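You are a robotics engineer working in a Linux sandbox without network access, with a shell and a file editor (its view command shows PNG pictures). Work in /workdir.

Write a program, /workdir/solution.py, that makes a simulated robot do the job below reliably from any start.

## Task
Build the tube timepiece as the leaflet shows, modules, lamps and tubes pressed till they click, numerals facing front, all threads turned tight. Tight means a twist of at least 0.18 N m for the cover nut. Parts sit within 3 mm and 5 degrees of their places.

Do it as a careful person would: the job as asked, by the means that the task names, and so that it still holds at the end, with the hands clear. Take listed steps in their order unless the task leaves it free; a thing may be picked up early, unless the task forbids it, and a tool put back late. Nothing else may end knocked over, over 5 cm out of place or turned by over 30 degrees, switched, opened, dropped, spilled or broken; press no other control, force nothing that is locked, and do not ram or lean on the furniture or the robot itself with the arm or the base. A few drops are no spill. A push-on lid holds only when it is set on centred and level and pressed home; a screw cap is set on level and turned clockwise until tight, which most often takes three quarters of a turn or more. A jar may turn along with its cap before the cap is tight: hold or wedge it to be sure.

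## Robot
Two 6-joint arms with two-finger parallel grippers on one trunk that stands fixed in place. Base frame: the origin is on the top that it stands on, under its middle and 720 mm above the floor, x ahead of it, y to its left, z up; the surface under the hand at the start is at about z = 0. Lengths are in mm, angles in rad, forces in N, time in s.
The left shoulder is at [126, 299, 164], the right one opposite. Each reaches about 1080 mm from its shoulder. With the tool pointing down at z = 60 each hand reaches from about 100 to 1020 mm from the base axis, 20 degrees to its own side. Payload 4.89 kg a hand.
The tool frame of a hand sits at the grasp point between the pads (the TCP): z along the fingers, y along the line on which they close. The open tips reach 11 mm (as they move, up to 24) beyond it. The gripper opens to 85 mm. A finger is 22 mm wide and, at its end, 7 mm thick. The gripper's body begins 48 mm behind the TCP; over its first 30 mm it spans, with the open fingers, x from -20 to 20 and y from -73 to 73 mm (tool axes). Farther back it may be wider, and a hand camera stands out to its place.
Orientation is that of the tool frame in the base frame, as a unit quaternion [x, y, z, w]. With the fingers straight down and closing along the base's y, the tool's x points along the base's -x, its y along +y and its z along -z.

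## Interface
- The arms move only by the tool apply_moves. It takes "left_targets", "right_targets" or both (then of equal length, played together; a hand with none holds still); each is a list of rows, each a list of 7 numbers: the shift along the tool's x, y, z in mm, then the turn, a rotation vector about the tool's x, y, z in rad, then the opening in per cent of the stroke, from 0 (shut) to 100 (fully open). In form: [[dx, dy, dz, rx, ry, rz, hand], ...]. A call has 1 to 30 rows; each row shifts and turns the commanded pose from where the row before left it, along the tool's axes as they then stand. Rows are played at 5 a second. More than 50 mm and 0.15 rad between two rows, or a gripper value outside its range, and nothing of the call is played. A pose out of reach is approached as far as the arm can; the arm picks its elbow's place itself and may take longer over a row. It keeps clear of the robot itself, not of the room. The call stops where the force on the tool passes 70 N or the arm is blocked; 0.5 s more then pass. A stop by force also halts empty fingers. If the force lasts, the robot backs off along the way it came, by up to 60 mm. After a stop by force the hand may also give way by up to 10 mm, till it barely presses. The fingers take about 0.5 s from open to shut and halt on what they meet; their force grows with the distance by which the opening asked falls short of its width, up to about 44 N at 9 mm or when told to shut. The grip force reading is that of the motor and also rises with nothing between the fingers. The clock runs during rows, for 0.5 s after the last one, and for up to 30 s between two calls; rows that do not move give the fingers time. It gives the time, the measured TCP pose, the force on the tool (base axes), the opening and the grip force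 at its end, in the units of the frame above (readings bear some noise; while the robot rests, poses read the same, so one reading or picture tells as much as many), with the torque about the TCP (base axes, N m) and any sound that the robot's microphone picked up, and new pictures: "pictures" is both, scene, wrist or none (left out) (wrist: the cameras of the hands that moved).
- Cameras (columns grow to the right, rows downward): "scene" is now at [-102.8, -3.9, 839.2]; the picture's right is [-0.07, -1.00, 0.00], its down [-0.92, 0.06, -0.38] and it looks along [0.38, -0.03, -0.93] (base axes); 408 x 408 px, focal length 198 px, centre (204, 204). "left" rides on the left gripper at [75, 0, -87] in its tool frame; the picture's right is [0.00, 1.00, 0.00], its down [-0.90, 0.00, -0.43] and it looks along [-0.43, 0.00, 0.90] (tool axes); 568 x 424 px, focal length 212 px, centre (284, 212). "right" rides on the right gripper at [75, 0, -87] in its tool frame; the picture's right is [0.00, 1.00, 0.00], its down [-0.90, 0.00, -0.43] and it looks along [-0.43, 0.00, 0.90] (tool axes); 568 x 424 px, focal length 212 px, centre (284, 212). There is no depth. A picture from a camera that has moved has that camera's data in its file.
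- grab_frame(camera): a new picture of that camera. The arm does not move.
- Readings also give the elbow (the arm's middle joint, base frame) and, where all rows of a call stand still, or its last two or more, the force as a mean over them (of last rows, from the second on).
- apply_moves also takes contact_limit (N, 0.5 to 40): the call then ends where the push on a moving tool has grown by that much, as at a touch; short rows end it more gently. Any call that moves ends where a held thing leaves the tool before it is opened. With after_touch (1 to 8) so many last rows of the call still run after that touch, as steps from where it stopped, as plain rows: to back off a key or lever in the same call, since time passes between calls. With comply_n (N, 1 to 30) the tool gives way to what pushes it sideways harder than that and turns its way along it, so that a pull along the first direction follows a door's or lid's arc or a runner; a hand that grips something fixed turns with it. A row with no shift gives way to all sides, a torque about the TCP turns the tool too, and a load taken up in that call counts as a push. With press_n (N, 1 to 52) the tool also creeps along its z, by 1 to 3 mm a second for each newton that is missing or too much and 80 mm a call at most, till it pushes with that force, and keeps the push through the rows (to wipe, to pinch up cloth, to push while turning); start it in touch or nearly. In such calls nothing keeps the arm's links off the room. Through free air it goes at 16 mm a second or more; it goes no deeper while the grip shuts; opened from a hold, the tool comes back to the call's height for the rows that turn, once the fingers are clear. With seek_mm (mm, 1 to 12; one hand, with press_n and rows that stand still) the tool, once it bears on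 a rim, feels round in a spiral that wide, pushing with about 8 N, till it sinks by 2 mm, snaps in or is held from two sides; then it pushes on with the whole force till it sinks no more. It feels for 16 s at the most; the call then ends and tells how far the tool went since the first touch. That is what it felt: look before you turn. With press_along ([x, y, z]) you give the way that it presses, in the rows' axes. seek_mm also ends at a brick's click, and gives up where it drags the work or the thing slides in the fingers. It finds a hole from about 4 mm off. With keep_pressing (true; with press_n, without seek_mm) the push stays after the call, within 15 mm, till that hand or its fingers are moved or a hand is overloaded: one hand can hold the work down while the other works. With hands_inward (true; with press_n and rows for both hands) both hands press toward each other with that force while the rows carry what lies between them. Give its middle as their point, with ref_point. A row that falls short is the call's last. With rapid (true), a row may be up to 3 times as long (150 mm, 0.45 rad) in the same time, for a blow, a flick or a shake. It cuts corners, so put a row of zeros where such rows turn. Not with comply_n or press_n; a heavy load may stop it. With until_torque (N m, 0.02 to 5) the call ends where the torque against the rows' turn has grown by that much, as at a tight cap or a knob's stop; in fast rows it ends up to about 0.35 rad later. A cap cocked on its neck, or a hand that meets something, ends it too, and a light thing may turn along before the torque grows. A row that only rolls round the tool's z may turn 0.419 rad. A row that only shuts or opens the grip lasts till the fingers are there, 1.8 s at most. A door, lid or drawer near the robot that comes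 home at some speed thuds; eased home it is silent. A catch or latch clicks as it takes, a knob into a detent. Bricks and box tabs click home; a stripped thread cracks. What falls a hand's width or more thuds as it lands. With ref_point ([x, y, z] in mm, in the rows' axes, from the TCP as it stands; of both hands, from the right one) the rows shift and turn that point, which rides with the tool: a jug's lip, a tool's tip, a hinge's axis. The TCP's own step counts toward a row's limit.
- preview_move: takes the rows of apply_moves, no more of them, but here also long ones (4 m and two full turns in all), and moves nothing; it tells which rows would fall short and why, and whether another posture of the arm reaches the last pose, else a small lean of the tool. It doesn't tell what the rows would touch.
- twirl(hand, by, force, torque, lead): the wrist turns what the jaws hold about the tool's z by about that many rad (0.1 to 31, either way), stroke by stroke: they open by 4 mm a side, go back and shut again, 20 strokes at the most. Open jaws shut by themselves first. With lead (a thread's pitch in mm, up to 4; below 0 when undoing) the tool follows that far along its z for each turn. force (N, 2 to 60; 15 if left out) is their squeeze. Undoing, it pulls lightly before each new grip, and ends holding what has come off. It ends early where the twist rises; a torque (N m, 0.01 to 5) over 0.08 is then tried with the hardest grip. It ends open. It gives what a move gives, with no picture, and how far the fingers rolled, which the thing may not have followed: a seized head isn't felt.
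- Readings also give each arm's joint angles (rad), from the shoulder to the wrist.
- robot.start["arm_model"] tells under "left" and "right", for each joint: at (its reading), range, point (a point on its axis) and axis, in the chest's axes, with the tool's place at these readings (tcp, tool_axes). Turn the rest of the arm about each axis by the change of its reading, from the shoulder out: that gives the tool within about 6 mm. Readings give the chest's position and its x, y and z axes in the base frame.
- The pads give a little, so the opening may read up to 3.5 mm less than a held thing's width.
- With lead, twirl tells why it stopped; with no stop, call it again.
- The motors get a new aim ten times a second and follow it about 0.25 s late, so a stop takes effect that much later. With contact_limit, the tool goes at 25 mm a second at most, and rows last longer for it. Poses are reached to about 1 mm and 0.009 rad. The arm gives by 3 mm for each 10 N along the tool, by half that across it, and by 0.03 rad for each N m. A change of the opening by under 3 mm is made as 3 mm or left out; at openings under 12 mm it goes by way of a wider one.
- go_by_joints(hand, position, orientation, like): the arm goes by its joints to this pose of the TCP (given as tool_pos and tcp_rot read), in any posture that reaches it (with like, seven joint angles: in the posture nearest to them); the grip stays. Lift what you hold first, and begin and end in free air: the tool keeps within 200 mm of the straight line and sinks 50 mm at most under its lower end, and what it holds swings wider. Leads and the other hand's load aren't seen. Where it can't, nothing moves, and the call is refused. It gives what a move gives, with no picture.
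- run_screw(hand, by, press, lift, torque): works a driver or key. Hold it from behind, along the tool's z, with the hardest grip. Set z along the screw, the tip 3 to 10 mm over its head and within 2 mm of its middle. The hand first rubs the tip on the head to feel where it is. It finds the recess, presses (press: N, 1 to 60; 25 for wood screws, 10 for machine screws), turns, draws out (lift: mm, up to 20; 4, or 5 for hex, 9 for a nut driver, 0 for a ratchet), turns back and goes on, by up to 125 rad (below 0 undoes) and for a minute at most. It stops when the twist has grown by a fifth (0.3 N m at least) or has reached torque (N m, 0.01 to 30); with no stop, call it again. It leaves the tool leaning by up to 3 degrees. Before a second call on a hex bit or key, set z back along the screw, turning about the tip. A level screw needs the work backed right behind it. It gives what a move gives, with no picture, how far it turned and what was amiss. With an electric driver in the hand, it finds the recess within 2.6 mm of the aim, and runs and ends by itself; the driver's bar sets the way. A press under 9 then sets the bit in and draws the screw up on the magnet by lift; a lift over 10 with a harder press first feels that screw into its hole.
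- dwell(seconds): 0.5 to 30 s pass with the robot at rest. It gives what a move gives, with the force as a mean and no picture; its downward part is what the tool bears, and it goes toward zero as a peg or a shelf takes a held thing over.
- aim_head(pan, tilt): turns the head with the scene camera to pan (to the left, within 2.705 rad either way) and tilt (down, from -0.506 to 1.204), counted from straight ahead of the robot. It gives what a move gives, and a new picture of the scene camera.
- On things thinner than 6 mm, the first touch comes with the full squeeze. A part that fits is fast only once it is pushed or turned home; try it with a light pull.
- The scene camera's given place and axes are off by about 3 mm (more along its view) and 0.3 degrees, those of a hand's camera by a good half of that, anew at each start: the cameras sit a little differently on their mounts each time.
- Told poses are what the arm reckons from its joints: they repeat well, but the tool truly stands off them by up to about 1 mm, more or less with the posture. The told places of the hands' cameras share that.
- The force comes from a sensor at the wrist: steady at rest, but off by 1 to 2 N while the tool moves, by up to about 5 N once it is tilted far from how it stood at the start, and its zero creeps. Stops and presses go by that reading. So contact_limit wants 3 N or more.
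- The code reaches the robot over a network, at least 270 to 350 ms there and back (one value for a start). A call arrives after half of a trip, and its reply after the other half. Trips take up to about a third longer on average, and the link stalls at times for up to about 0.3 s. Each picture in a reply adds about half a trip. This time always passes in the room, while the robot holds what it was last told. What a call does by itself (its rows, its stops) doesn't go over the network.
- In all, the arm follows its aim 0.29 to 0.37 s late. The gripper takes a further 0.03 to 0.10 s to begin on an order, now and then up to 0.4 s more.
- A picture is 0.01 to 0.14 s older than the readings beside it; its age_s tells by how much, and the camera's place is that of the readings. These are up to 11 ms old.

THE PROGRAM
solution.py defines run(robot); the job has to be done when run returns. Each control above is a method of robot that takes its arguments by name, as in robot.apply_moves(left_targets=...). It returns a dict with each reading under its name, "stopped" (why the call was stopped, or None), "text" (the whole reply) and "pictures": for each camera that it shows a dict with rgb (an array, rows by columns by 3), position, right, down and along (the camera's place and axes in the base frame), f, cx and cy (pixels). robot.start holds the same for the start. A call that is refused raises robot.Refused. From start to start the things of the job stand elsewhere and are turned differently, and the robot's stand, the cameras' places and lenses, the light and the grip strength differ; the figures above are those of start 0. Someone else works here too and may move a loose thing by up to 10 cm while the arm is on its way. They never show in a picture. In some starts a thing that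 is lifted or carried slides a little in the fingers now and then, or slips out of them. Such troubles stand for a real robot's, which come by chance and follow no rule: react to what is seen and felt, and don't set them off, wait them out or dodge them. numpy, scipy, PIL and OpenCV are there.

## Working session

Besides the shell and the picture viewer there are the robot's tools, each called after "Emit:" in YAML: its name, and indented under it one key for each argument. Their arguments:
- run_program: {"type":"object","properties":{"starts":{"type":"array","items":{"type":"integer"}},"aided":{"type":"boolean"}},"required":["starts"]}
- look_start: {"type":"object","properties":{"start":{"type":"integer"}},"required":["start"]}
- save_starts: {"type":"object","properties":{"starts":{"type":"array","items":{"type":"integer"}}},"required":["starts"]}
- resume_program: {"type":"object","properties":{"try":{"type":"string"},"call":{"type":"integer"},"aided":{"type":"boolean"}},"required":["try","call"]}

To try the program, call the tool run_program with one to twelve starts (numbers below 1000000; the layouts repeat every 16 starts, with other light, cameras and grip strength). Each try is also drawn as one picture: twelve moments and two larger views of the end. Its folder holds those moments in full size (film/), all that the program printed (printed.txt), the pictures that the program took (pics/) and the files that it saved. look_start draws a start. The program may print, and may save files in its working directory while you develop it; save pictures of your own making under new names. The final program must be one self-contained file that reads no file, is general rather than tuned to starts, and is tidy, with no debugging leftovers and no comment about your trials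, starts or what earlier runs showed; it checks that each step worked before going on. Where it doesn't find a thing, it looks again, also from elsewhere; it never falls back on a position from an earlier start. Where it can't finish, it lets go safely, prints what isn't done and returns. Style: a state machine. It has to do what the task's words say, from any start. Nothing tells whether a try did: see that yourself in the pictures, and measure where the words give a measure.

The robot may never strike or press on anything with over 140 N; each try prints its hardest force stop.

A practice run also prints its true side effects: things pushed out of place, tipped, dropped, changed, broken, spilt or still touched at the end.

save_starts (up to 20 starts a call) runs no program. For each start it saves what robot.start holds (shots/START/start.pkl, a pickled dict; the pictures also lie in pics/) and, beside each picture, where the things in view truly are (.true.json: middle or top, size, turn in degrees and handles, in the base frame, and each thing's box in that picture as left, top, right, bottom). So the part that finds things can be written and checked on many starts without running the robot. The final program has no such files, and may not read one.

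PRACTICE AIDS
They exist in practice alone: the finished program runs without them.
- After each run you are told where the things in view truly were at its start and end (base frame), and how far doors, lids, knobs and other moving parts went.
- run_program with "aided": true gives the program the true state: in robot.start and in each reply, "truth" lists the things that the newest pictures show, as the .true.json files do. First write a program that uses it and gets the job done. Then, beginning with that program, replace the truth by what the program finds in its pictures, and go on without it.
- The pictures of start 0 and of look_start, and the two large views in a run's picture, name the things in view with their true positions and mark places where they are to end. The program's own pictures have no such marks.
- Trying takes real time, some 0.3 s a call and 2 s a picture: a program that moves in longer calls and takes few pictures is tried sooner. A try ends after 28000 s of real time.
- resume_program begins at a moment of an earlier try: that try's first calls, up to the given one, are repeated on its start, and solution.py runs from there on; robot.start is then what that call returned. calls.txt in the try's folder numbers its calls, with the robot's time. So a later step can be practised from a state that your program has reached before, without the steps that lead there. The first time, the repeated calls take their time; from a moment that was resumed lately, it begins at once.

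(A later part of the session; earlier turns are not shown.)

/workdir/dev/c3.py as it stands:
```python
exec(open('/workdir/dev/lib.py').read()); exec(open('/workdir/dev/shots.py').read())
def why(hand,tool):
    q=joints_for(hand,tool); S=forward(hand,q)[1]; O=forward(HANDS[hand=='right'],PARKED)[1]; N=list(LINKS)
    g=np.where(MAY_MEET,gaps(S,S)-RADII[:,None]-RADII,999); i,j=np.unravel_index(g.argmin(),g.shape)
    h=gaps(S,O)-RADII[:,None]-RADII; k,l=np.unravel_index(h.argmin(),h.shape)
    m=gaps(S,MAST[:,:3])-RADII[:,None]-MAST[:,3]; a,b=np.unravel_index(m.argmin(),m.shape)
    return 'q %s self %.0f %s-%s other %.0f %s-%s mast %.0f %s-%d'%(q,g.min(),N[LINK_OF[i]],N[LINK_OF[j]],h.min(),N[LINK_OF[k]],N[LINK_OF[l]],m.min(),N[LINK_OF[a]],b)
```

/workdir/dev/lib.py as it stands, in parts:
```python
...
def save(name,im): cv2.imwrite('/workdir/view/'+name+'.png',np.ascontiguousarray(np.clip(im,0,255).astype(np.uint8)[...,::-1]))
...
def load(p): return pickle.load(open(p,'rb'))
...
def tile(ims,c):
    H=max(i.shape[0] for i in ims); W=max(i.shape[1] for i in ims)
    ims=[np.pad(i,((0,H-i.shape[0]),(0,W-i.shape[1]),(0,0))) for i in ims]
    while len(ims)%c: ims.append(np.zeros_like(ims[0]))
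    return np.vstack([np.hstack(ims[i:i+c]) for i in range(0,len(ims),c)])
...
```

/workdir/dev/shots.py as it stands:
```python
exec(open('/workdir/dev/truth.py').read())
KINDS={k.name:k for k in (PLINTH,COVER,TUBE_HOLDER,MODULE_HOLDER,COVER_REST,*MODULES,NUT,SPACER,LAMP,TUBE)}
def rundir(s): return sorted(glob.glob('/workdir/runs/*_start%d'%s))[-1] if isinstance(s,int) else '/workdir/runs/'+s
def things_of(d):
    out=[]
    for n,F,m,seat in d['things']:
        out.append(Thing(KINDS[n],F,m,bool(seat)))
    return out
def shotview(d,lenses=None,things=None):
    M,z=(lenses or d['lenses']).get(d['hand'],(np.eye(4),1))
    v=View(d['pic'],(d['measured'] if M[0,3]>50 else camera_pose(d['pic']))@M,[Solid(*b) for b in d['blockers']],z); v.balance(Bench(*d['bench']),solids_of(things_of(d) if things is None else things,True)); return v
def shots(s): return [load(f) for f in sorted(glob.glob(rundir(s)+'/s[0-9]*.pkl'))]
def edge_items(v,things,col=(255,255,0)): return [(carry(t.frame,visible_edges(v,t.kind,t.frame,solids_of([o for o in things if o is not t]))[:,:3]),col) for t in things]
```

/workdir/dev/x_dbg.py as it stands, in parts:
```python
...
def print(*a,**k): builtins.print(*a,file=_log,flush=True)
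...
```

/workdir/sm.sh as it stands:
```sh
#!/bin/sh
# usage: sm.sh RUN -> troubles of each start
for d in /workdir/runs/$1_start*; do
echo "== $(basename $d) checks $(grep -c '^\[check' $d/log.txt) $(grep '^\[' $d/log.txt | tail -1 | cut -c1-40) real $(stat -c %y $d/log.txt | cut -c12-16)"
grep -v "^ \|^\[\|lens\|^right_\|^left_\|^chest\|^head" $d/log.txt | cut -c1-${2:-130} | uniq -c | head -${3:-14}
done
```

Emit:
run_program:
  starts: [42,40,34,38,44,45,47,33]
  aided: true

```text
start 42: the program ran to its end; ended at 1610 s after 812 calls; force stops 0; side effects: none; picture: runs/046_start42/film.png
truly, at the start (base frame, mm): clock plinth middle [174.0, 244.0, 26.0], turned 7.0 degrees; cover spacer middle [246.0, 517.0, 6.0], turned 153.0 degrees; clock cover middle [331.0, 553.0, 14.0], turned -83.0 degrees; supply module middle [355.0, 112.0, 17.0], turned -90.0 degrees; controller module middle [355.0, 182.0, 16.0], turned -90.0 degrees; timekeeper module middle [355.0, 260.0, 16.0], turned -90.0 degrees; cover nut middle [36.0, 105.0, 8.0], turned -36.0 degrees; digit tube middle [200.0, 836.0, 39.0], turned -115.0 degrees; digit tube middle [247.0, 814.0, 39.0], turned -80.0 degrees; digit tube middle [179.0, 791.0, 39.0], turned -135.0 degrees; digit tube middle [226.0, 769.0, 39.0], turned -105.0 degrees; digit tube middle [158.0, 746.0, 39.0], turned -155.0 degrees; digit tube middle [205.0, 724.0, 39.0], turned -100.0 degrees; dot lamp middle [184.0, 679.0, 29.0], turned -115.0 degrees; leaflet middle [491.0, 845.0, 133.0], turned 90.0 degrees; leaflet middle [491.0, -40.0, 133.0], turned 90.0 degrees
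truly, at the end (base frame, mm): clock plinth middle [173.0, 244.0, 26.0], turned 7.0 degrees; clock cover middle [176.0, 225.0, 42.0], turned -173.0 degrees; supply module middle [96.0, 259.0, 39.0], turned 7.0 degrees; controller module middle [170.0, 268.0, 38.0], turned 7.0 degrees; timekeeper module middle [240.0, 276.0, 38.0], turned 7.0 degrees; cover nut middle [56.0, 211.0, 51.0], turned -96.0 degrees; digit tube middle [188.0, 227.0, 62.0], turned 7.0 degrees; digit tube middle [114.0, 218.0, 62.0], turned 9.0 degrees; digit tube middle [237.0, 233.0, 62.0], turned 8.0 degrees; digit tube middle [88.0, 215.0, 62.0], turned 6.0 degrees; digit tube middle [162.0, 224.0, 62.0], turned 9.0 degrees; dot lamp middle [212.0, 230.0, 52.0], turned 135.0 degrees; dot lamp middle [138.0, 221.0, 52.0], turned 12.0 degrees

start 40: the program ran to its end; ended at 1874 s after 883 calls; force stops 0; side effects: none; picture: runs/046_start40/film.png
truly, at the start (base frame, mm): clock plinth middle [142.0, 33.0, 26.0], turned 102.0 degrees; clock cover middle [332.0, 13.0, 14.0], turned -87.0 degrees; controller module middle [348.0, -360.0, 16.0], turned -86.0 degrees; timekeeper module middle [320.0, -234.0, 8.0], turned -134.0 degrees; digit tube middle [279.0, 373.0, 39.0], turned -85.0 degrees; digit tube middle [331.0, 378.0, 39.0], turned -50.0 degrees; digit tube middle [283.0, 323.0, 39.0], turned -105.0 degrees; digit tube middle [335.0, 328.0, 39.0], turned -75.0 degrees; digit tube middle [288.0, 274.0, 39.0], turned -125.0 degrees; digit tube middle [340.0, 278.0, 39.0], turned -70.0 degrees; dot lamp middle [292.0, 224.0, 29.0], turned -85.0 degrees; dot lamp middle [344.0, 228.0, 29.0], turned -85.0 degrees; leaflet middle [491.0, 345.0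, 133.0], turned 90.0 degrees; leaflet middle [489.0, -100.0, 133.0], turned -90.0 degrees; hood nut middle [675.0, 114.0, 125.0], turned 90.0 degrees; hood nut middle [675.0, 246.0, 125.0], turned 90.0 degrees
truly, at the end (base frame, mm): clock plinth middle [142.0, 34.0, 26.0], turned 102.0 degrees; clock cover middle [161.0, 38.0, 42.0], turned 102.0 degrees; supply module middle [134.0, -44.0, 39.0], turned 102.0 degrees; controller module middle [118.0, 29.0, 38.0], turned 102.0 degrees; timekeeper module middle [104.0, 97.0, 38.0], turned 102.0 degrees; cover nut middle [136.0, 155.0, 51.0], turned 67.0 degrees; digit tube middle [142.0, 124.0, 62.0], turned 103.0 degrees; digit tube middle [158.0, 50.0, 62.0], turned 102.0 degrees; digit tube middle [163.0, 25.0, 62.0], turned 106.0 degrees; digit tube middle [148.0, 98.0, 62.0], turned 102.0 degrees; dot lamp middle [153.0, 74.0, 52.0], turned -102.0 degrees

start 34: the program ran to its end; ended at 2015 s after 1047 calls; force stops 0; side effects: none; picture: runs/046_start34/film.png
truly, at the start (base frame, mm): clock plinth middle [166.0, 194.0, 26.0], turned -34.0 degrees; cover spacer middle [275.0, 38.0, 6.0], turned 17.0 degrees; clock cover middle [369.0, 299.0, 14.0], turned -98.0 degrees; supply module middle [371.0, -239.0, 10.0], turned -2.0 degrees; controller module middle [385.0, -62.0, 16.0], turned -96.0 degrees; timekeeper module middle [393.0, 16.0, 16.0], turned -96.0 degrees; cover nut middle [265.0, -6.0, 8.0], turned 139.0 degrees; cover nut middle [338.0, 91.0, 8.0], turned 15.0 degrees; digit tube middle [241.0, 574.0, 39.0], turned -90.0 degrees; digit tube middle [293.0, 574.0, 39.0], turned -55.0 degrees; digit tube middle [241.0, 524.0, 39.0], turned -110.0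 degrees; digit tube middle [293.0, 524.0, 39.0], turned -80.0 degrees; digit tube middle [241.0, 474.0, 39.0], turned -130.0 degrees; digit tube middle [293.0, 474.0, 39.0], turned -75.0 degrees; dot lamp middle [241.0, 424.0, 29.0], turned -90.0 degrees; dot lamp middle [293.0, 424.0, 29.0], turned -90.0 degrees
truly, at the end (base frame, mm): clock plinth middle [167.0, 194.0, 26.0], turned -34.0 degrees; clock cover middle [157.0, 179.0, 42.0], turned 146.0 degrees; supply module middle [118.0, 257.0, 39.0], turned -34.0 degrees; controller module middle [180.0, 214.0, 38.0], turned -34.0 degrees; digit tube middle [292.0, 574.0, 39.0], turned -89.0 degrees

start 38: the program ran to its end; ended at 1659 s after 846 calls; force stops 0; side effects: none; picture: runs/046_start38/film.png
truly, at the start (base frame, mm): clock plinth middle [178.0, 46.0, 26.0], turned -105.0 degrees; cover spacer middle [278.0, -310.0, 6.0], turned 114.0 degrees; clock cover middle [330.0, 38.0, 14.0], turned -95.0 degrees; supply module middle [354.0, -325.0, 17.0], turned -93.0 degrees; controller module middle [357.0, -255.0, 16.0], turned -93.0 degrees; timekeeper module middle [360.0, -177.0, 16.0], turned -93.0 degrees; cover nut middle [272.0, -222.0, 8.0], turned -80.0 degrees; digit tube middle [223.0, 408.0, 39.0], turned -90.0 degrees; digit tube middle [275.0, 408.0, 39.0], turned -55.0 degrees; digit tube middle [223.0, 358.0, 39.0], turned -110.0 degrees; digit tube middle [275.0, 358.0, 39.0], turned -80.0 degrees; digit tube middle [223.0, 308.0, 39.0], turned -130.0 degrees; digit tube middle [275.0, 308.0, 39.0], turned -75.0 degrees; dot lamp middle [223.0, 258.0, 29.0], turned -90.0 degrees; dot lamp middle [275.0, 258.0, 29.0], turned -90.0 degrees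; leaflet middle [494.0, -43.0, 133.0], turned -90.0 degrees
truly, at the end (base frame, mm): clock plinth middle [179.0, 47.0, 26.0], turned -106.0 degrees; cover spacer middle [193.0, 168.0, 34.0], turned 138.0 degrees; clock cover middle [160.0, 52.0, 42.0], turned 74.0 degrees; supply module middle [222.0, 113.0, 39.0], turned -106.0 degrees; controller module middle [202.0, 41.0, 38.0], turned -105.0 degrees; timekeeper module middle [183.0, -27.0, 38.0], turned -105.0 degrees; cover nut middle [193.0, 168.0, 51.0], turned 3.0 degrees; digit tube middle [177.0, 112.0, 62.0], turned -106.0 degrees; digit tube middle [144.0, -8.0, 62.0], turned -105.0 degrees; digit tube middle [137.0, -33.0, 62.0], turned -104.0 degrees; digit tube middle [157.0, 40.0, 62.0], turned -106.0 degrees; digit tube middle [184.0, 137.0, 62.0], turned -106.0 degrees; digit tube middle [164.0, 65.0, 62.0], turned -106.0 degrees; dot lamp middle [171.0, 88.0, 52.0], turned -75.0 degrees; dot lamp middle [150.0, 16.0, 52.0], turned 45.0 degrees

start 44: the program ran to its end; ended at 1387 s after 736 calls; force stops 0; side effects: none; picture: runs/046_start44/film.png
truly, at the start (base frame, mm): clock plinth middle [147.0, 9.0, 26.0], turned -85.0 degrees; cover spacer middle [236.0, 187.0, 6.0], turned -174.0 degrees; clock cover middle [369.0, 82.0, 14.0], turned -80.0 degrees; supply module middle [384.0, -365.0, 17.0], turned -88.0 degrees; controller module middle [381.0, -295.0, 16.0], turned -88.0 degrees; timekeeper module middle [398.0, -89.0, 9.0], turned 1.0 degrees; cover nut middle [290.0, -349.0, 8.0], turned 164.0 degrees; cover nut middle [220.0, -393.0, 8.0], turned 145.0 degrees; digit tube middle [266.0, 397.0, 39.0], turned -66.0 degrees; digit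 tube middle [313.0, 418.0, 39.0], turned -31.0 degrees; digit tube middle [286.0, 351.0, 39.0], turned -86.0 degrees; digit tube middle [334.0, 373.0, 39.0], turned -56.0 degrees; digit tube middle [307.0, 306.0, 39.0], turned -106.0 degrees; digit tube middle [354.0, 327.0, 39.0], turned -51.0 degrees; dot lamp middle [327.0, 260.0, 29.0], turned -66.0 degrees; dot lamp middle [375.0, 282.0, 29.0], turned -66.0 degrees
truly, at the end (base frame, mm): clock plinth middle [149.0, 9.0, 26.0], turned -85.0 degrees; clock cover middle [130.0, 7.0, 42.0], turned -85.0 degrees; supply module middle [166.0, 86.0, 39.0], turned -85.0 degrees; controller module middle [172.0, 12.0, 38.0], turned -85.0 degrees; timekeeper module middle [179.0, -58.0, 38.0], turned -85.0 degrees; cover nut middle [140.0, -112.0, 51.0], turned 124.0 degrees; cover nut middle [119.0, 127.0, 51.0], turned 80.0 degrees; digit tube middle [137.0, -80.0, 62.0], turned -83.0 degrees; digit tube middle [124.0, 69.0, 62.0], turned -85.0 degrees; digit tube middle [122.0, 95.0, 62.0], turned -85.0 degrees; digit tube middle [131.0, -5.0, 62.0], turned -84.0 degrees; digit tube middle [129.0, 21.0, 62.0], turned -85.0 degrees; digit tube middle [135.0, -54.0, 62.0], turned -84.0 degrees; dot lamp middle [126.0, 45.0, 52.0], turned -31.0 degrees; dot lamp middle [133.0, -30.0, 52.0], turned 104.0 degrees

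start 45: the program ran to its end; ended at 1637 s after 830 calls; force stops 0; side effects: none; picture: runs/046_start45/film.png
truly, at the start (base frame, mm): clock plinth middle [215.0, 108.0, 26.0], turned 76.0 degrees; clock cover middle [367.0, 43.0, 14.0], turned -87.0 degrees; supply module middle [322.0, -306.0, 17.0], turned -98.0 degrees; controller module middle [332.0, -237.0, 16.0], turned -98.0 degrees; timekeeper module middle [343.0, -160.0, 16.0], turned -98.0 degrees; cover nut middle [212.0, -222.0, 8.0], turned 79.0 degrees; cover nut middle [190.0, -373.0, 8.0], turned 4.0 degrees; digit tube middle [334.0, 367.0, 39.0], turned -86.0 degrees; digit tube middle [386.0, 371.0, 39.0], turned -51.0 degrees; digit tube middle [338.0, 317.0, 39.0], turned -106.0 degrees; digit tube middle [389.0, 321.0, 39.0], turned -76.0 degrees; digit tube middle [341.0, 267.0, 39.0], turned -126.0 degrees; digit tube middle [393.0, 271.0, 39.0], turned -71.0 degrees; dot lamp middle [344.0, 218.0, 29.0], turned -86.0 degrees; dot lamp middle [396.0, 221.0, 29.0], turned -86.0 degrees; leaflet middle [550.0, -50.0, 133.0], turned -87.0 degrees
truly, at the end (base frame, mm): clock plinth middle [215.0, 108.0, 26.0], turned 76.0 degrees; clock cover middle [233.0, 104.0, 42.0], turned -104.0 degrees; supply module middle [174.0, 41.0, 39.0], turned 76.0 degrees; controller module middle [192.0, 114.0, 38.0], turned 76.0 degrees; timekeeper module middle [208.0, 182.0, 38.0], turned 77.0 degrees; cover nut middle [205.0, -13.0, 51.0], turned 77.0 degrees; cover nut middle [262.0, 220.0, 51.0], turned -96.0 degrees; digit tube middle [254.0, 189.0, 62.0], turned 76.0 degrees; digit tube middle [236.0, 116.0, 62.0], turned 77.0 degrees; digit tube middle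 [230.0, 91.0, 62.0], turned 77.0 degrees; digit tube middle [248.0, 164.0, 62.0], turned 78.0 degrees; dot lamp middle [242.0, 140.0, 52.0], turned -130.0 degrees

start 47: the program ran to its end; ended at 2377 s after 1243 calls; force stops 0; side effects: none; picture: runs/046_start47/film.png
truly, at the start (base frame, mm): clock plinth middle [186.0, -70.0, 26.0], turned -74.0 degrees; cover spacer middle [262.0, -343.0, 6.0], turned 62.0 degrees; clock cover middle [336.0, 17.0, 14.0], turned -80.0 degrees; supply module middle [350.0, -469.0, 10.0], turned -90.0 degrees; controller module middle [331.0, -317.0, 16.0], turned -98.0 degrees; timekeeper module middle [341.0, -240.0, 16.0], turned -98.0 degrees; cover nut middle [231.0, -496.0, 8.0], turned -104.0 degrees; digit tube middle [282.0, 349.0, 39.0], turned -85.0 degrees; digit tube middle [257.0, 306.0, 39.0], turned -110.0 degrees; digit tube middle [232.0, 263.0, 39.0], turned -105.0 degrees; leaflet middle [491.0, 345.0, 133.0], turned 90.0 degrees; leaflet middle [508.0, -99.0, 133.0], turned -91.0 degrees; hood nut middle [675.0, 246.0, 125.0], turned 90.0 degrees; inlet hood middle [675.0, 180.0, 127.0], turned 90.0 degrees; yellow scrap tray middle [675.0, 420.0, 13.0], turned 90.0 degrees; fleece cassette middle [675.0, 180.0, 100.0], turned 90.0 degrees
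truly, at the end (base frame, mm): clock plinth middle [186.0, -70.0, 26.0], turned -74.0 degrees; clock cover middle [168.0, -75.0, 42.0], turned -74.0 degrees; supply module middle [189.0, 9.0, 39.0], turned -74.0 degrees; controller module middle [209.0, -63.0, 38.0], turned -74.0 degrees; timekeeper module middle [228.0, -130.0, 38.0], turned -73.0 degrees; digit tube middle [282.0, 349.0, 39.0], turned -85.0 degrees

start 33: the program ran to its end; ended at 1589 s after 762 calls; force stops 0; side effects: none; picture: runs/046_start33/film.png
truly, at the start (base frame, mm): clock plinth middle [186.0, -1.0, 26.0], turned 123.0 degrees; clock cover middle [402.0, -30.0, 14.0], turned -90.0 degrees; controller module middle [332.0, -283.0, 16.0], turned -88.0 degrees; timekeeper module middle [329.0, -205.0, 16.0], turned -88.0 degrees; digit tube middle [287.0, 326.0, 39.0], turned -70.0 degrees; digit tube middle [336.0, 344.0, 39.0], turned -35.0 degrees; digit tube middle [305.0, 279.0, 39.0], turned -90.0 degrees; digit tube middle [353.0, 297.0, 39.0], turned -60.0 degrees; digit tube middle [322.0, 232.0, 39.0], turned -110.0 degrees; digit tube middle [370.0, 250.0, 39.0], turned -55.0 degrees; dot lamp middle [388.0, 203.0, 29.0], turned -70.0 degrees; leaflet middle [555.0, -100.0, 133.0], turned -88.0 degrees; hood nut middle [725.0, 114.0, 125.0], turned 90.0 degrees; leaflet middle [541.0, 345.0, 133.0], turned 90.0 degrees; inlet hood middle [725.0, 180.0, 127.0], turned 90.0 degrees; clogged cassette middle [725.0, -45.0, 10.0], turned 90.0 degrees
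truly, at the end (base frame, mm): clock plinth middle [185.0, -1.0, 26.0], turned 123.0 degrees; clock cover middle [201.0, 9.0, 42.0], turned 123.0 degrees; supply module middle [205.0, -77.0, 39.0], turned 123.0 degrees; controller module middle [165.0, -14.0, 38.0], turned 123.0 degrees; timekeeper module middle [127.0, 45.0, 38.0], turned 123.0 degrees; cover nut middle [266.0, -91.0, 51.0], turned -117.0 degrees; cover nut middle [136.0, 110.0, 51.0], turned -148.0 degrees; digit tube middle [235.0, -43.0, 62.0], turned 124.0 degrees; digit tube middle [153.0, 83.0, 62.0], turned 124.0 degrees; digit tube middle [194.0, 20.0, 62.0], turned 123.0 degrees; digit tube middle [208.0, -1.0, 62.0], turned 122.0 degrees; digit tube middle [167.0, 62.0, 62.0], turned 124.0 degrees; dot lamp middle [181.0, 41.0, 52.0], turned -70.0 degrees
```

```bash
cd /workdir; ./sm.sh 046 150 16
```

```text
== 046_start33 checks 16 [stand_up] t 1589.2 call 762 cpu 1.1  real 23:00
== 046_start34 checks 15 [stand_up] t 2015.2 call 1047 cpu 0.2  real 23:08
      1 the tube is no longer where it was
      1 Not done: tube
== 046_start38 checks 16 [stand_up] t 1658.4 call 846 cpu 1.2  real 23:02
== 046_start40 checks 16 [stand_up] t 1873.9 call 883 cpu 0.3  real 23:08
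      1 the controller module is no longer where it was
== 046_start42 checks 16 [stand_up] t 1609.7 call 812 cpu 0.1  real 23:01
      1 the nut is no longer where it was
      1 the spacer is no longer where it was
      1 take: the left arm stopped short: it was held back
      1 the left arm stopped short: it was held back; trying another place to look from
== 046_start44 checks 16 [stand_up] t 1387.2 call 736 cpu 0.7  real 22:56
== 046_start45 checks 16 [stand_up] t 1636.6 call 830 cpu 0.1  real 23:00
      1 take: the cover does not come free
      1 take: the right arm stopped short: stopped in row 2 (right hand): the held thing left the tool; the commanded pose is now the measured one
== 046_start47 checks 7 [stand_up] t 2376.4 call 1243 cpu 1.1  real 23:05
      1 bring: the left arm stopped short: stopped in row 6 (left hand): the held thing left the tool; the commanded pose is now the measured one
     13 search: no nut is to be seen
      1 Not done: nut, lamp, lamp, tube, tube, tube, tube, tube, tube
```

```bash
cd /workdir && f=runs/046_start47/log.txt; n=$(grep -n "held thing left" $f | head -1 | cut -d: -f1); sed -n "$((n-16)),$((n+40))p" $f | cut -c1-190
```

```text
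[locate] t 831.1 call 400 cpu 0.9 nut [ 231.15 -495.97    0.  ] y0 t0 m0.79
[plan] t 831.1 call 400 cpu 1.9 left seat 10 cost 22 lean 0/0 open 39
[plan_detour] t 831.1 call 400 cpu 0.4 left seat None cost 31 lean 6/6 open 39
      balk left refused [ 237.25 -476.61   86.48] [1.23 1.21 0.35 1.61 1.56 0.02] [11. 43.]
      balk left no route [ 231. -495.   83.] [ 1.24  1.26  0.26  1.63  1.56 -0.07] [-8. 45.]
[plan_detour] t 831.1 call 401 cpu 0.4 left seat None cost 32 lean 6/6 open 39
      balk left refused [ 228.16 -489.99  108.62] [ 1.22  1.19  0.34  1.64  1.47 -0.25] [ 6. 37.]
      balk left no route [ 231. -495.   83.] [ 1.23  1.26  0.25  1.62  1.54 -0.34] [-4. 45.]
[plan_detour] t 831.1 call 402 cpu 0.4 left seat None cost 32 lean 6/6 open 39
      balk left refused [ 243.43 -477.51   83.5 ] [1.21 1.2  0.38 1.65 1.53 2.52] [18. 32.]
      balk left no route [ 231. -495.   83.] [1.23 1.26 0.25 1.62 1.54 2.8 ] [ 0. 45.]
[plan_detour] t 831.1 call 403 cpu 0.4 left seat None cost 34 lean 12/12 open 39
   shot 59 left t 855.5 [ 232. -495.   83.] yaw -135 lean 12
      hover 0.8094358905007881 [-0.33  0.33  0.  ] 0.0
      weight -0.1
[take] t 865.2 call 414 cpu 0.0 
      ! apply_moves 416 stopped in row 6 (left hand): the held thing left the tool; the commanded pose is now the measured one []
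bring: the left arm stopped short: stopped in row 6 (left hand): the held thing left the tool; the commanded pose is now the measured one
[recover] t 873.6 call 419 cpu 0.0 
   shot 60 left t 879.5 [186. -70. 145.] yaw -150 lean 0
      host 0.77 [-0.68  0.3   0.21] 0.0 afresh
[review] t 879.5 call 423 cpu 0.6 
   shot 61 left t 886.2 [ 251. -388.  139.] yaw -90 lean 0
   shot 62 left t 895.8 [ 249. -402.  139.] yaw 75 lean 0
   shot 63 left t 905.2 [ 307. -294.  111.] yaw -120 lean 17
   shot 64 left t 910.4 [ 130. -284.  111.] yaw -90 lean 17
   shot 65 right t 940.4 [ 277. -539.  139.] yaw 135 lean 0
   shot 66 right t 946.2 [ 130. -604.  111.] yaw 90 lean 17
   shot 67 right t 956.8 [ 270. -167.  139.] yaw -75 lean 0
   shot 68 right t 961.8 [ 108. -135.  123.] yaw -60 lean 5
   shot 69 right t 967.1 [268.  12. 139.] yaw -60 lean 0
   shot 70 right t 972.5 [ 80.  56. 164.] yaw -45 lean 5
   shot 71 right t 978.2 [268. 192. 139.] yaw -60 lean 0
   shot 72 right t 983.7 [ 98. 218. 123.] yaw -45 lean 5
   shot 73 right t 990.9 [268. 372. 139.] yaw -60 lean 0
   shot 74 right t 1003.1 [197. 384. 111.] yaw -165 lean 17
[search] t 1003.1 call 484 cpu 5.8 
search: no nut is to be seen
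[recover] t 1008.3 call 486 cpu 0.0 
   shot 75 right t 1014.9 [186. -70. 146.] yaw -150 lean 0
      host 0.83 [ 0.83  0.64 -0.38] 0.0 afresh
[review] t 1014.9 call 490 cpu 0.7 
   shot 76 right t 1023.9 [ 269. -364.  146.] yaw 60 lean 4
   shot 77 right t 1033.0 [ 262. -351.  123.] yaw -105 lean 5
   shot 78 right t 1038.8 [ 226. -275.   94.] yaw -60 lean 29
   shot 79 right t 1044.2 [  37. -261.  121.] yaw -45 lean 29
   shot 80 right t 1052.5 [ 279. -536.  139.] yaw 165 lean 0
   shot 81 right t 1058.6 [ 148. -601.  111.] yaw 105 lean 17
   shot 82 right t 1067.9 [ 277. -169.  139.] yaw -135 lean 0
   shot 83 right t 1074.0 [ 118. -131.  123.] yaw -75 lean 5
   shot 84 right t 1079.5 [268.  12. 139.] yaw -60 lean 0
   shot 85 right t 1085.1 [ 80.  56. 164.] yaw -45 lean 5
   shot 86 right t 1090.7 [268. 192. 139.] yaw -60 lean 0
   shot 87 right t 1096.2 [ 98. 218. 123.] yaw -45 lean 5
   shot 88 right t 1103.3 [268. 372. 139.] yaw -60 lean 0
   shot 89 right t 1115.6 [197. 384. 111.] yaw -165 lean 17
[search] t 1115.6 call 547 cpu 5.0 
```

```bash
cd /workdir && f=runs/046_start34/log.txt; n=$(grep -n "no longer" $f | head -1 | cut -d: -f1); sed -n "$((n-8)),$((n+6))p" $f | cut -c1-190; echo ...; tail -60 $f | grep -v "^   shot" | cut -c1-170 | tail -40
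```

```text
      peck 0 touch 0.5 height 0.5 [-0.3 -1.2  2.1] [] [0.08 0.27]
      press 6 height 0.4 [-0.6 -2.4  5.9] []
   shot 41 right t 515.0 [ 89. 222.  95.] yaw 60 lean 5
      host 0.85 [0.18 0.17 0.03] -0.1 afresh
      check 0.84 z 1.1
[check] t 515.0 call 256 cpu 1.0 
   shot 42 right t 521.6 [367. 296.  78.] yaw 60 lean 1
   shot 43 right t 528.6 [372. 298.  78.] yaw 165 lean 1
the tube is no longer where it was
[locate] t 528.6 call 264 cpu 4.1 cover [369.23 299.47  12.  ] y82 t0 m0.76
[plan] t 528.6 call 264 cpu 0.0 right seat 5 cost 4 lean 0/0 open 51
   shot 44 right t 545.6 [369. 299.  88.] yaw -98 lean 0
      hover 0.7187359900432571 [0.09 0.08 0.  ] 0.10555109131159242
      weight 0.5
[take] t 555.5 call 276 cpu 0.0 
...
      host 0.93 [-0.27  0.06 -0.28] -0.0 
      TRUE digit tube off(tool) [-0.1  0.  -0.6] dyaw 3 tilt 1/1
      load 0.81 0.63 [-0.01  0.02 -0.05] [-0.   0.1 -0. ] gap 18.0
      host 0.80 [-0.09 -0.27  0.06] 0.1 
      miss 0.23 [166.83 194.36   0.19] -34.21
      peck 0 touch 0.4 height 0.4 [-0.3 -0.1  0.7] [] [0.62 0.33]
[locate] t 1920.8 call 992 cpu 0.0 tube [291.96 573.06   6.27] y-89 t0 m0.90
      mark 1.30 at -86
[read_tube] t 1925.0 call 996 cpu 0.2 tube [292.43 573.44   6.27] y-86 t0 m0.90
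[plan] t 1925.0 call 996 cpu 1.9 left seat None cost 0 lean 0/0 open 31
[plan_detour] t 1925.0 call 996 cpu 0.1 left seat None cost 0 lean 0/0 open 31
      hover 0.776315291438138 [ 0.26 -0.18  0.  ] 0.0
      weight 0.8
[take] t 1941.4 call 1007 cpu 0.0 
      TRUE digit tube off(tool) [ 0.3  0.7 -1. ] dyaw -1 tilt 0/0
      load 0.82 0.65 [ 0.34 -0.2  -0.03] [0. 0. 0.] gap 18.0
      host 0.76 [ 0.19  0.22 -0.16] 0.1 
      TRUE digit tube off(tool) [ 0.7  0.2 -0.8] dyaw -1 tilt 0/1
      load 0.81 0.65 [ 0.03 -0.03 -0.04] [0. 0. 0.] gap 18.0
      host 0.85 [0.1  0.11 0.07] 0.0 
      miss 0.48 [166.83 194.36   0.19] -34.21
      peck 0 touch -0.0 height -0.0 [-0.4  0.3  0.6] [] [-0.48  0.16]
[locate] t 1961.6 call 1018 cpu 0.0 tube [292.06 573.45   6.17] y31 t0 m0.90
      mark 1.55 at 30
[read_tube] t 1966.0 call 1022 cpu 0.2 tube [291.25 573.84   6.17] y31 t0 m0.90
[plan] t 1966.0 call 1022 cpu 1.9 left seat None cost 0 lean 0/0 open 31
[plan_detour] t 1966.0 call 1022 cpu 0.1 left seat None cost 0 lean 0/0 open 31
      hover 0.8227312098589428 [ 0.09 -0.31  0.  ] 0.0
      weight 1.2
[take] t 1982.6 call 1033 cpu 0.0 
      TRUE digit tube off(tool) [ 0.8  0.  -0.7] dyaw 0 tilt 1/1
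      load 0.89 0.60 [ 0.6  -0.21 -0.02] [ 0.   0.1 -0. ] gap 18.0
      host 0.92 [-0.11 -0.02  0.27] -0.2 
      TRUE digit tube off(tool) [-0.5  0.5 -1. ] dyaw 0 tilt 0/0
      load 0.81 0.64 [-0.04 -0.07 -0.05] [ 0. -0. -0.] gap 18.0
      host 0.82 [-0.26 -0.44 -0.  ] 0.1 
      miss 0.30 [166.83 194.36   0.19] -34.21
      peck 0 touch -0.2 height -0.2 [-0.4  0.1  0.7] [] [0.5  0.42]
[stand_up] t 2015.2 call 1047 cpu 0.2 
Not done: tube
```

```bash
cd /workdir && f=runs/046_start34/log.txt; grep "^\[plan\|^\[read_tube\|^\[check\|balk" $f | tail -42 | cut -c1-150; ls runs/046_start47 | head -5; ls runs/046_start47/film
```

```text
      balk right refused [241.07 472.7   68.81] [ 1.22  1.14  0.54  1.78  1.55 -0.2 ] [15.  7.]
[plan] t 1100.2 call 631 cpu 0.4 right seat 10 cost 16 lean 6/6 open 31
[check] t 1361.8 call 667 cpu 0.0 
[read_tube] t 1391.4 call 675 cpu 1.6 tube [292.85 573.75   7.  ] y-54 t0 m0.00
[plan] t 1391.4 call 675 cpu 0.2 left seat 15 cost 1 lean 0/0 open 31
[check] t 1449.3 call 707 cpu 0.0 
[read_tube] t 1456.0 call 711 cpu 0.3 tube [293.16 523.66   7.  ] y-81 t0 m0.00
[plan] t 1456.0 call 711 cpu 0.2 left seat 12 cost 9 lean 0/0 open 31
[check] t 1508.5 call 740 cpu 0.0 
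[read_tube] t 1516.8 call 744 cpu 0.5 tube [293.57 474.04   7.  ] y-72 t0 m0.90
[plan] t 1516.8 call 744 cpu 2.5 left seat 11 cost 9 lean 0/0 open 31
[plan_detour] t 1516.8 call 744 cpu 0.5 left seat None cost 11 lean 0/0 open 31
[read_tube] t 1567.0 call 773 cpu 0.3 tube [293.71 574.75   5.92] y39 t0 m0.90
[plan] t 1567.0 call 773 cpu 1.9 left seat None cost 11 lean 0/0 open 31
[plan_detour] t 1567.0 call 773 cpu 0.1 left seat None cost 0 lean 0/0 open 31
[read_tube] t 1608.5 call 799 cpu 0.2 tube [293.22 574.27   6.35] y-87 t0 m0.90
[plan] t 1608.5 call 799 cpu 1.9 left seat None cost 0 lean 0/0 open 31
[plan_detour] t 1608.5 call 799 cpu 0.1 left seat None cost 0 lean 0/0 open 31
[read_tube] t 1648.8 call 825 cpu 0.3 tube [292.33 575.07   6.1 ] y30 t0 m0.90
[plan] t 1648.8 call 825 cpu 1.9 left seat None cost 0 lean 0/0 open 31
[plan_detour] t 1648.8 call 825 cpu 0.1 left seat None cost 0 lean 0/0 open 31
[read_tube] t 1689.9 call 851 cpu 0.2 tube [293.56 574.21   6.26] y-90 t0 m0.90
[plan] t 1689.9 call 851 cpu 1.9 left seat None cost 0 lean 0/0 open 31
[plan_detour] t 1689.9 call 851 cpu 0.1 left seat None cost 0 lean 0/0 open 31
[read_tube] t 1730.6 call 877 cpu 0.2 tube [292.6  575.17   5.88] y16 t0 m0.90
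[plan] t 1730.6 call 877 cpu 1.8 left seat None cost 0 lean 0/0 open 31
[plan_detour] t 1730.6 call 877 cpu 0.1 left seat None cost 0 lean 0/0 open 31
[read_tube] t 1780.0 call 909 cpu 0.2 tube [288.48 569.7    3.2 ] y144 t0 m0.90
[plan] t 1780.0 call 909 cpu 1.9 left seat None cost 0 lean 0/0 open 31
[plan_detour] t 1780.0 call 909 cpu 0.1 left seat None cost 0 lean 0/0 open 31
[read_tube] t 1841.5 call 944 cpu 0.3 tube [293.63 572.9    6.34] y-68 t0 m0.90
[plan] t 1841.5 call 944 cpu 1.9 left seat None cost 0 lean 0/0 open 31
[plan_detour] t 1841.5 call 944 cpu 0.1 left seat None cost 0 lean 0/0 open 31
[read_tube] t 1883.2 call 970 cpu 0.2 tube [292.67 573.44   6.5 ] y57 t0 m0.90
[plan] t 1883.2 call 970 cpu 1.9 left seat None cost 0 lean 0/0 open 31
[plan_detour] t 1883.2 call 970 cpu 0.1 left seat None cost 0 lean 0/0 open 31
[read_tube] t 1925.0 call 996 cpu 0.2 tube [292.43 573.44   6.27] y-86 t0 m0.90
[plan] t 1925.0 call 996 cpu 1.9 left seat None cost 0 lean 0/0 open 31
[plan_detour] t 1925.0 call 996 cpu 0.1 left seat None cost 0 lean 0/0 open 31
[read_tube] t 1966.0 call 1022 cpu 0.2 tube [291.25 573.84   6.17] y31 t0 m0.90
[plan] t 1966.0 call 1022 cpu 1.9 left seat None cost 0 lean 0/0 open 31
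[plan_detour] t 1966.0 call 1022 cpu 0.1 left seat None cost 0 lean 0/0 open 31
calls.txt
film
film.png
log.txt
pics
00_0s.png
01_52s.png
02_108s.png
03_245s.png
04_379s.png
05_580s.png
06_794s.png
07_981s.png
08_1207s.png
09_1650s.png
10_2032s.png
11_2377s.png
```

```bash
cd /workdir && cat > /tmp/v.py <<'EOF'
exec(open('/workdir/dev/c3.py').read())
D=[load('/workdir/runs/046_start47/s%03d.pkl'%i) for i in range(59,80)]
for i,d in enumerate(D):
    print(59+i,[(t['centre'],t['tilt']) for t in d['truth'] if t['name']=='cover nut'])
save('a',tile([d['pic']['rgb'] for d in (D[0],D[2],D[3],D[6])],2))
EOF
python3 /tmp/v.py
```

```text
59 [([231.0, -496.0, 8.0], 0), ([135.0, 41.0, 51.0], 0)]
60 [([135.0, 41.0, 51.0], 0)]
61 [([472.0, -453.0, 16.0], 90), ([135.0, 41.0, 51.0], 0)]
62 [([472.0, -453.0, 16.0], 90), ([135.0, 41.0, 51.0], 0)]
63 [([135.0, 41.0, 51.0], 0)]
64 [([135.0, 41.0, 51.0], 0)]
65 [([472.0, -453.0, 16.0], 90)]
66 [([472.0, -453.0, 16.0], 90)]
67 []
68 []
69 [([135.0, 41.0, 51.0], 0)]
70 [([135.0, 41.0, 51.0], 0)]
71 [([135.0, 41.0, 51.0], 0)]
72 []
73 [([135.0, 41.0, 51.0], 0)]
74 [([135.0, 41.0, 51.0], 0)]
75 [([135.0, 41.0, 51.0], 0)]
76 [([472.0, -453.0, 16.0], 90)]
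77 []
78 []
79 []
```

View /workdir/view/a.png

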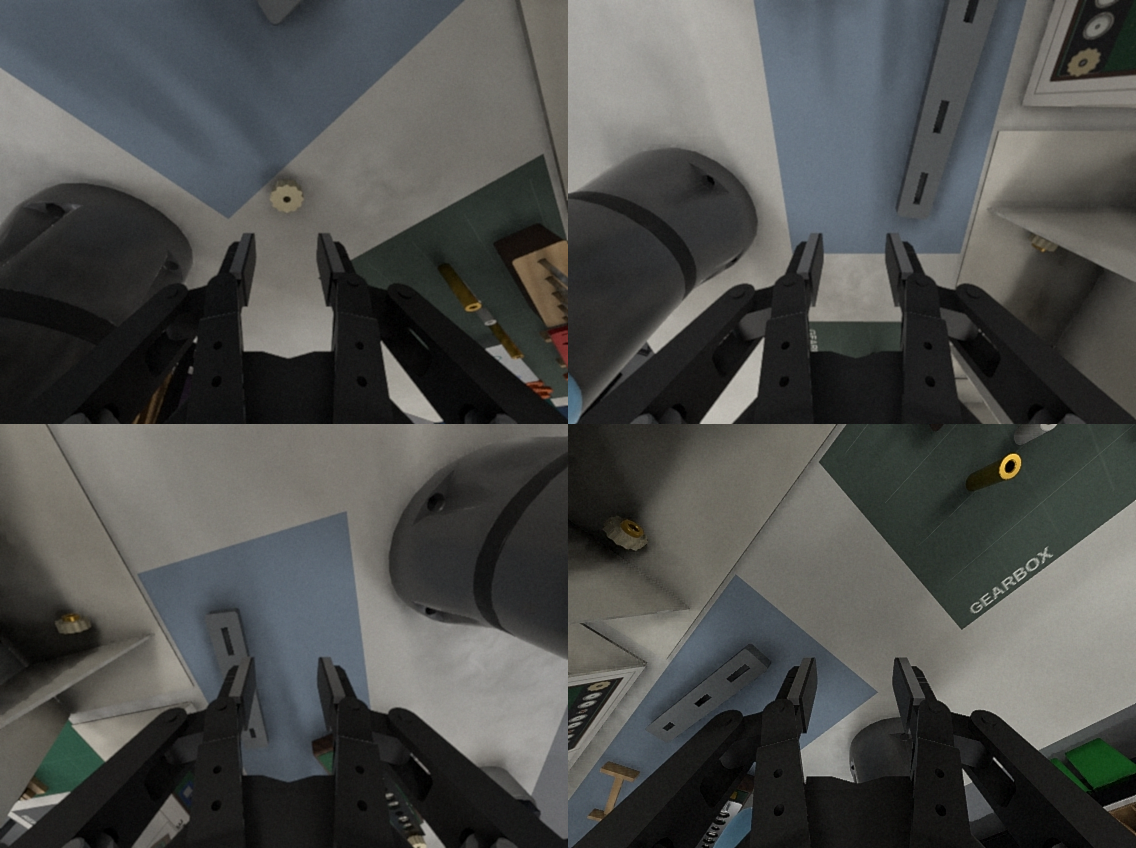

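```bash
cd /workdir && f=runs/046_start42/log.txt; n=$(grep -n "held back" $f | head -1 | cut -d: -f1); sed -n "$((n-12)),$((n+26))p" $f | cut -c1-170; echo; f=runs/046_start45/log.txt; n=$(grep -n "come free" $f | head -1 | cut -d: -f1); sed -n "$((n-7)),$((n+36))p" $f | cut -c1-170
```

```text
      spacer [141. 486.   6.] 0.91(z-0 t0 y0) 0.90(z7 t90 y102)
[search] t 423.0 call 213 cpu 0.8 
   shot 36 left t 428.3 [195. 501.  84.] yaw -165 lean 25
   shot 37 left t 434.1 [151. 525.  56.] yaw -105 lean 37
      spacer [141. 485.   6.] 0.96(z0 t0 y0) 0.78(z7 t90 y166)
[locate] t 434.1 call 221 cpu 0.7 spacer [141.13 485.84   0.  ] y0 t0 m0.96
[plan] t 434.1 call 221 cpu 1.2 left seat 3 cost 154 lean 36/36 open 26
   shot 38 left t 440.7 [169. 514.  73.] yaw -135 lean 36
      hover 0.9258061498268059 [ 0.18 -0.59  0.  ] 0.0
      weight 0.4
      lag [-21.26 -21.36 -44.9 ] 0.23623643401420433 2
[take] t 451.4 call 233 cpu 0.0 
take: the left arm stopped short: it was held back
      ! REFUSED go_by_joints 235 it found no way there; nothing moved
[recover] t 454.0 call 236 cpu 0.0 
      lag [ -2.2  -0.8 -46.7] 0.3140281525503753 15
the left arm stopped short: it was held back; trying another place to look from
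   shot 39 left t 464.0 [174. 244. 146.] yaw 135 lean 0
      TRUE cover spacer off(tool) [-0.5  0.2  0.4] dyaw 98 tilt 36/36
      host 0.87 [ 0.12 -0.36  0.39] 0.0 afresh
[review] t 464.0 call 243 cpu 0.9 
   shot 40 left t 470.1 [ 58. 204. 111.] yaw 97 lean 35
      TRUE cover spacer off(tool) [-1.   0.2 -0.2] dyaw 92 tilt 1/1
      load 0.85 0.00 [-0.19  0.36 -0.02] [-0. -0. -0.] gap 13.3
      host 0.90 [ 0.2  -0.4   0.04] -0.1 
   shot 41 left t 474.8 [ 58. 203.  84.] yaw 97 lean 37
      TRUE cover spacer off(tool) [-0.6  0.1  0. ] dyaw 92 tilt 0/1
      load 0.69 0.47 [0.08 0.14 0.  ] [ 0. -0.  0.] gap 13.3
      host 0.86 [-0.08  0.05 -0.2 ] -0.0 
      miss 0.23 [173.72 243.52   0.2 ] 7.14
      peck 0 touch 0.2 height 0.2 [0.8 0.8 1.6] [] [ 0.07 -0.43]
      press 6 height 0.2 [0.4 1.6 5.6] []
   shot 42 left t 492.2 [ 96. 213.  95.] yaw 90 lean 5
      host 0.90 [-0.32 -0.05  0.29] 0.1 afresh
      check 0.77 z 0.1
[check] t 492.2 call 260 cpu 0.9 
   shot 43 left t 499.5 [333. 550.  78.] yaw 135 lean 1
   shot 44 left t 506.5 [327. 550.  78.] yaw 30 lean 1
[locate] t 506.5 call 268 cpu 2.5 cover [330.07 553.38  12.  ] y97 t0 m0.81

[locate] t 540.1 call 271 cpu 2.8 cover [367.58  42.41  12.  ] y92 t0 m0.76
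[plan] t 540.1 call 271 cpu 0.0 right seat 5 cost 4 lean 0/0 open 51
   shot 45 right t 551.0 [368.  42.  88.] yaw -88 lean 0
      hover 0.7273432851673599 [-0.31  0.5   0.  ] 0.048867093707760205
      ! apply_moves 281 stopped in row 3 (right hand): the held thing left the tool; the commanded pose is now the measured one []
      weight 0.4
[take] t 565.0 call 285 cpu 0.0 
take: the cover does not come free
[recover] t 569.5 call 287 cpu 0.0 
   shot 46 right t 574.1 [214. 109. 145.] yaw -75 lean 0
      host 0.79 [ 0.44 -0.23  0.47] -0.1 afresh
[review] t 574.1 call 291 cpu 1.0 
   shot 47 right t 579.6 [366.  46.  78.] yaw -75 lean 1
   shot 48 right t 586.6 [364.  41.  78.] yaw 30 lean 1
[locate] t 586.6 call 299 cpu 3.3 cover [368.02  43.28  12.  ] y92 t0 m0.73
[plan] t 586.6 call 299 cpu 0.0 right seat 5 cost 4 lean 0/0 open 51
   shot 49 right t 595.7 [368.  43.  88.] yaw 92 lean 0
      hover 0.8217475307176444 [-0.22 -0.83  0.  ] 0.04448728433656239
      weight 0.8
      ! apply_moves 310 stopped in row 2 (right hand): the held thing left the tool; the commanded pose is now the measured one []
[take] t 605.5 call 310 cpu 0.0 
take: the right arm stopped short: stopped in row 2 (right hand): the held thing left the tool; the commanded pose is now the measured one
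[recover] t 611.5 call 313 cpu 0.0 
   shot 50 right t 616.1 [215. 108. 146.] yaw 120 lean 0
      host 0.83 [0.03 0.11 0.06] 0.0 afresh
[review] t 616.1 call 317 cpu 0.9 
   shot 51 right t 621.6 [368.  35. 139.] yaw 90 lean 0
[search] t 621.6 call 321 cpu 2.2 
   shot 52 right t 628.2 [370.  39.  78.] yaw 90 lean 1
   shot 53 right t 634.9 [373.  43.  78.] yaw -165 lean 1
[locate] t 634.9 call 329 cpu 3.5 cover [369.44  41.59  12.  ] y79 t0 m0.78
[plan] t 634.9 call 329 cpu 0.0 right seat 5 cost 24 lean 0/0 open 51
   shot 54 right t 645.5 [369.  42.  88.] yaw 79 lean 0
      hover 0.8312661158307348 [-0.02  0.33  0.  ] 0.03141441562610683
      weight 0.5
[take] t 655.1 call 340 cpu 0.0 
   shot 55 right t 659.6 [233. 103. 116.] yaw 76 lean 1
      TRUE clock cover off(tool) [-0.2  0.1  0.3] dyaw -180 tilt 1/1
      load 0.77 0.81 [0.25 0.24 0.71] [-0.   0.1  0.1] gap 38.0
      host 0.77 [-0.14 -0.2   0.11] 0.0 
   shot 56 right t 665.0 [233. 103.  79.] yaw 76 lean 1
      TRUE clock cover off(tool) [ 0.1 -0.1 -0.8] dyaw -180 tilt 1/1
      load 0.76 0.82 [0.04 0.   0.16] [-0.  -0.1 -0. ] gap 38.0
      host 0.82 [-0.04  0.09 -0.27] 0.1 
```

```bash
cd /workdir && cat > /tmp/r.py <<'EOF'
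import pickle,sys,numpy as np
f=open('/workdir/runs/'+sys.argv[1]+'/raw.pkl','rb'); a,b=int(sys.argv[2]),int(sys.argv[3])
while True:
    try: c,n,k,r=pickle.load(f)
    except EOFError: break
    if a<=c<=b:
        h=[x for x in('left','right') if x+'_targets' in k or k.get('hand')==x][0]
        rows=k.get(h+'_targets',[])
        print(c,n,len(rows),np.round(rows[0],1) if rows else '',{x:y for x,y in k.items() if x in('contact_limit','press_n')},r.get(h+'_tool_pos'),r.get(h+'_ft_force'),r.get(h+'_finger_gap'),'|',r['text'].split('time_s')[0][:int(sys.argv[4]) if len(sys.argv)>4 else 150].replace('\n',' '))
EOF
cp /tmp/r.py dev/r.py; python3 dev/r.py 046_start42 227 241 220
```

```text
227 apply_moves 1 [-0.8  0.7 31.4  0.  -0.  -0.  31.1] {} [155.9, 500.1, 48.2] [-0.2, 0.3, 2.6] 26.4 | 
228 go_by_joints 0  {} [155.9, 500.1, 48.5] [-0.2, 0.2, 2.5] 26.4 | 
229 apply_moves 7 [ 0.   0.   3.5  0.  -0.  -0.  31.1] {'contact_limit': 6} [145.6, 489.7, 28.1] [0.1, 0.6, 2.2] 26.4 | 
230 apply_moves 1 [ 0.  0. -0.  0. -0. -0.  0.] {} [145.7, 489.7, 28.1] [0.1, 0.3, 2.2] 13.3 | 
231 apply_moves 3 [-1.8  0.  -2.4  0.  -0.  -0.   0. ] {'contact_limit': 12} [145.8, 489.9, 32.3] [-0.6, -0.2, 2.1] 13.3 | 
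232 apply_moves 2 [  0.    0.  -27.5   0.   -0.   -0.    0. ] {} [147.6, 491.5, 36.6] [-0.4, 0.4, 1.7] 13.3 | 
233 apply_moves 2 [-0. -0.  0.  0. -0. -0.  0.] {} [147.6, 491.6, 36.6] [-0.5, 0.2, 1.3] 13.3 | 
234 apply_moves 12 [-2.2  0.  -3.1 -0.   0.   0.   0. ] {'contact_limit': 10} [147.6, 491.7, 36.6] [0.0, 0.1, 1.3] 13.3 | 
235 go_by_joints 0  {} None None None | REFUSED it found no way there; nothing moved
236 apply_moves 1 [-0.  0.  0. -0.  0.  0.  0.] {} [147.6, 491.6, 36.6] [-0.3, 0.2, 1.6] 13.3 | 
237 preview_move 15 [  7.3   0.1 -21.9  -0.    0.    0.    0. ] {} None None None | every row is in reach
238 apply_moves 15 [  7.3   0.1 -21.9  -0.    0.    0.    0. ] {} [171.8, 243.2, 99.3] [0.9, -0.4, 0.2] 13.3 | 
239 apply_moves 2 [0. 0. 0. 0. 0. 0. 0.] {} [171.9, 243.3, 99.2] [0.9, -0.5, 0.0] 13.3 | 
240 preview_move 3 [  1.9  -1.2 -23.4  -0.   -0.    0.1   0. ] {} None None None | every row is in reach
241 apply_moves 3 [  1.9  -1.2 -23.4  -0.   -0.    0.1   0. ] {} [173.7, 244.5, 146.2] [0.4, -0.3, 0.3] 13.3 | 
```

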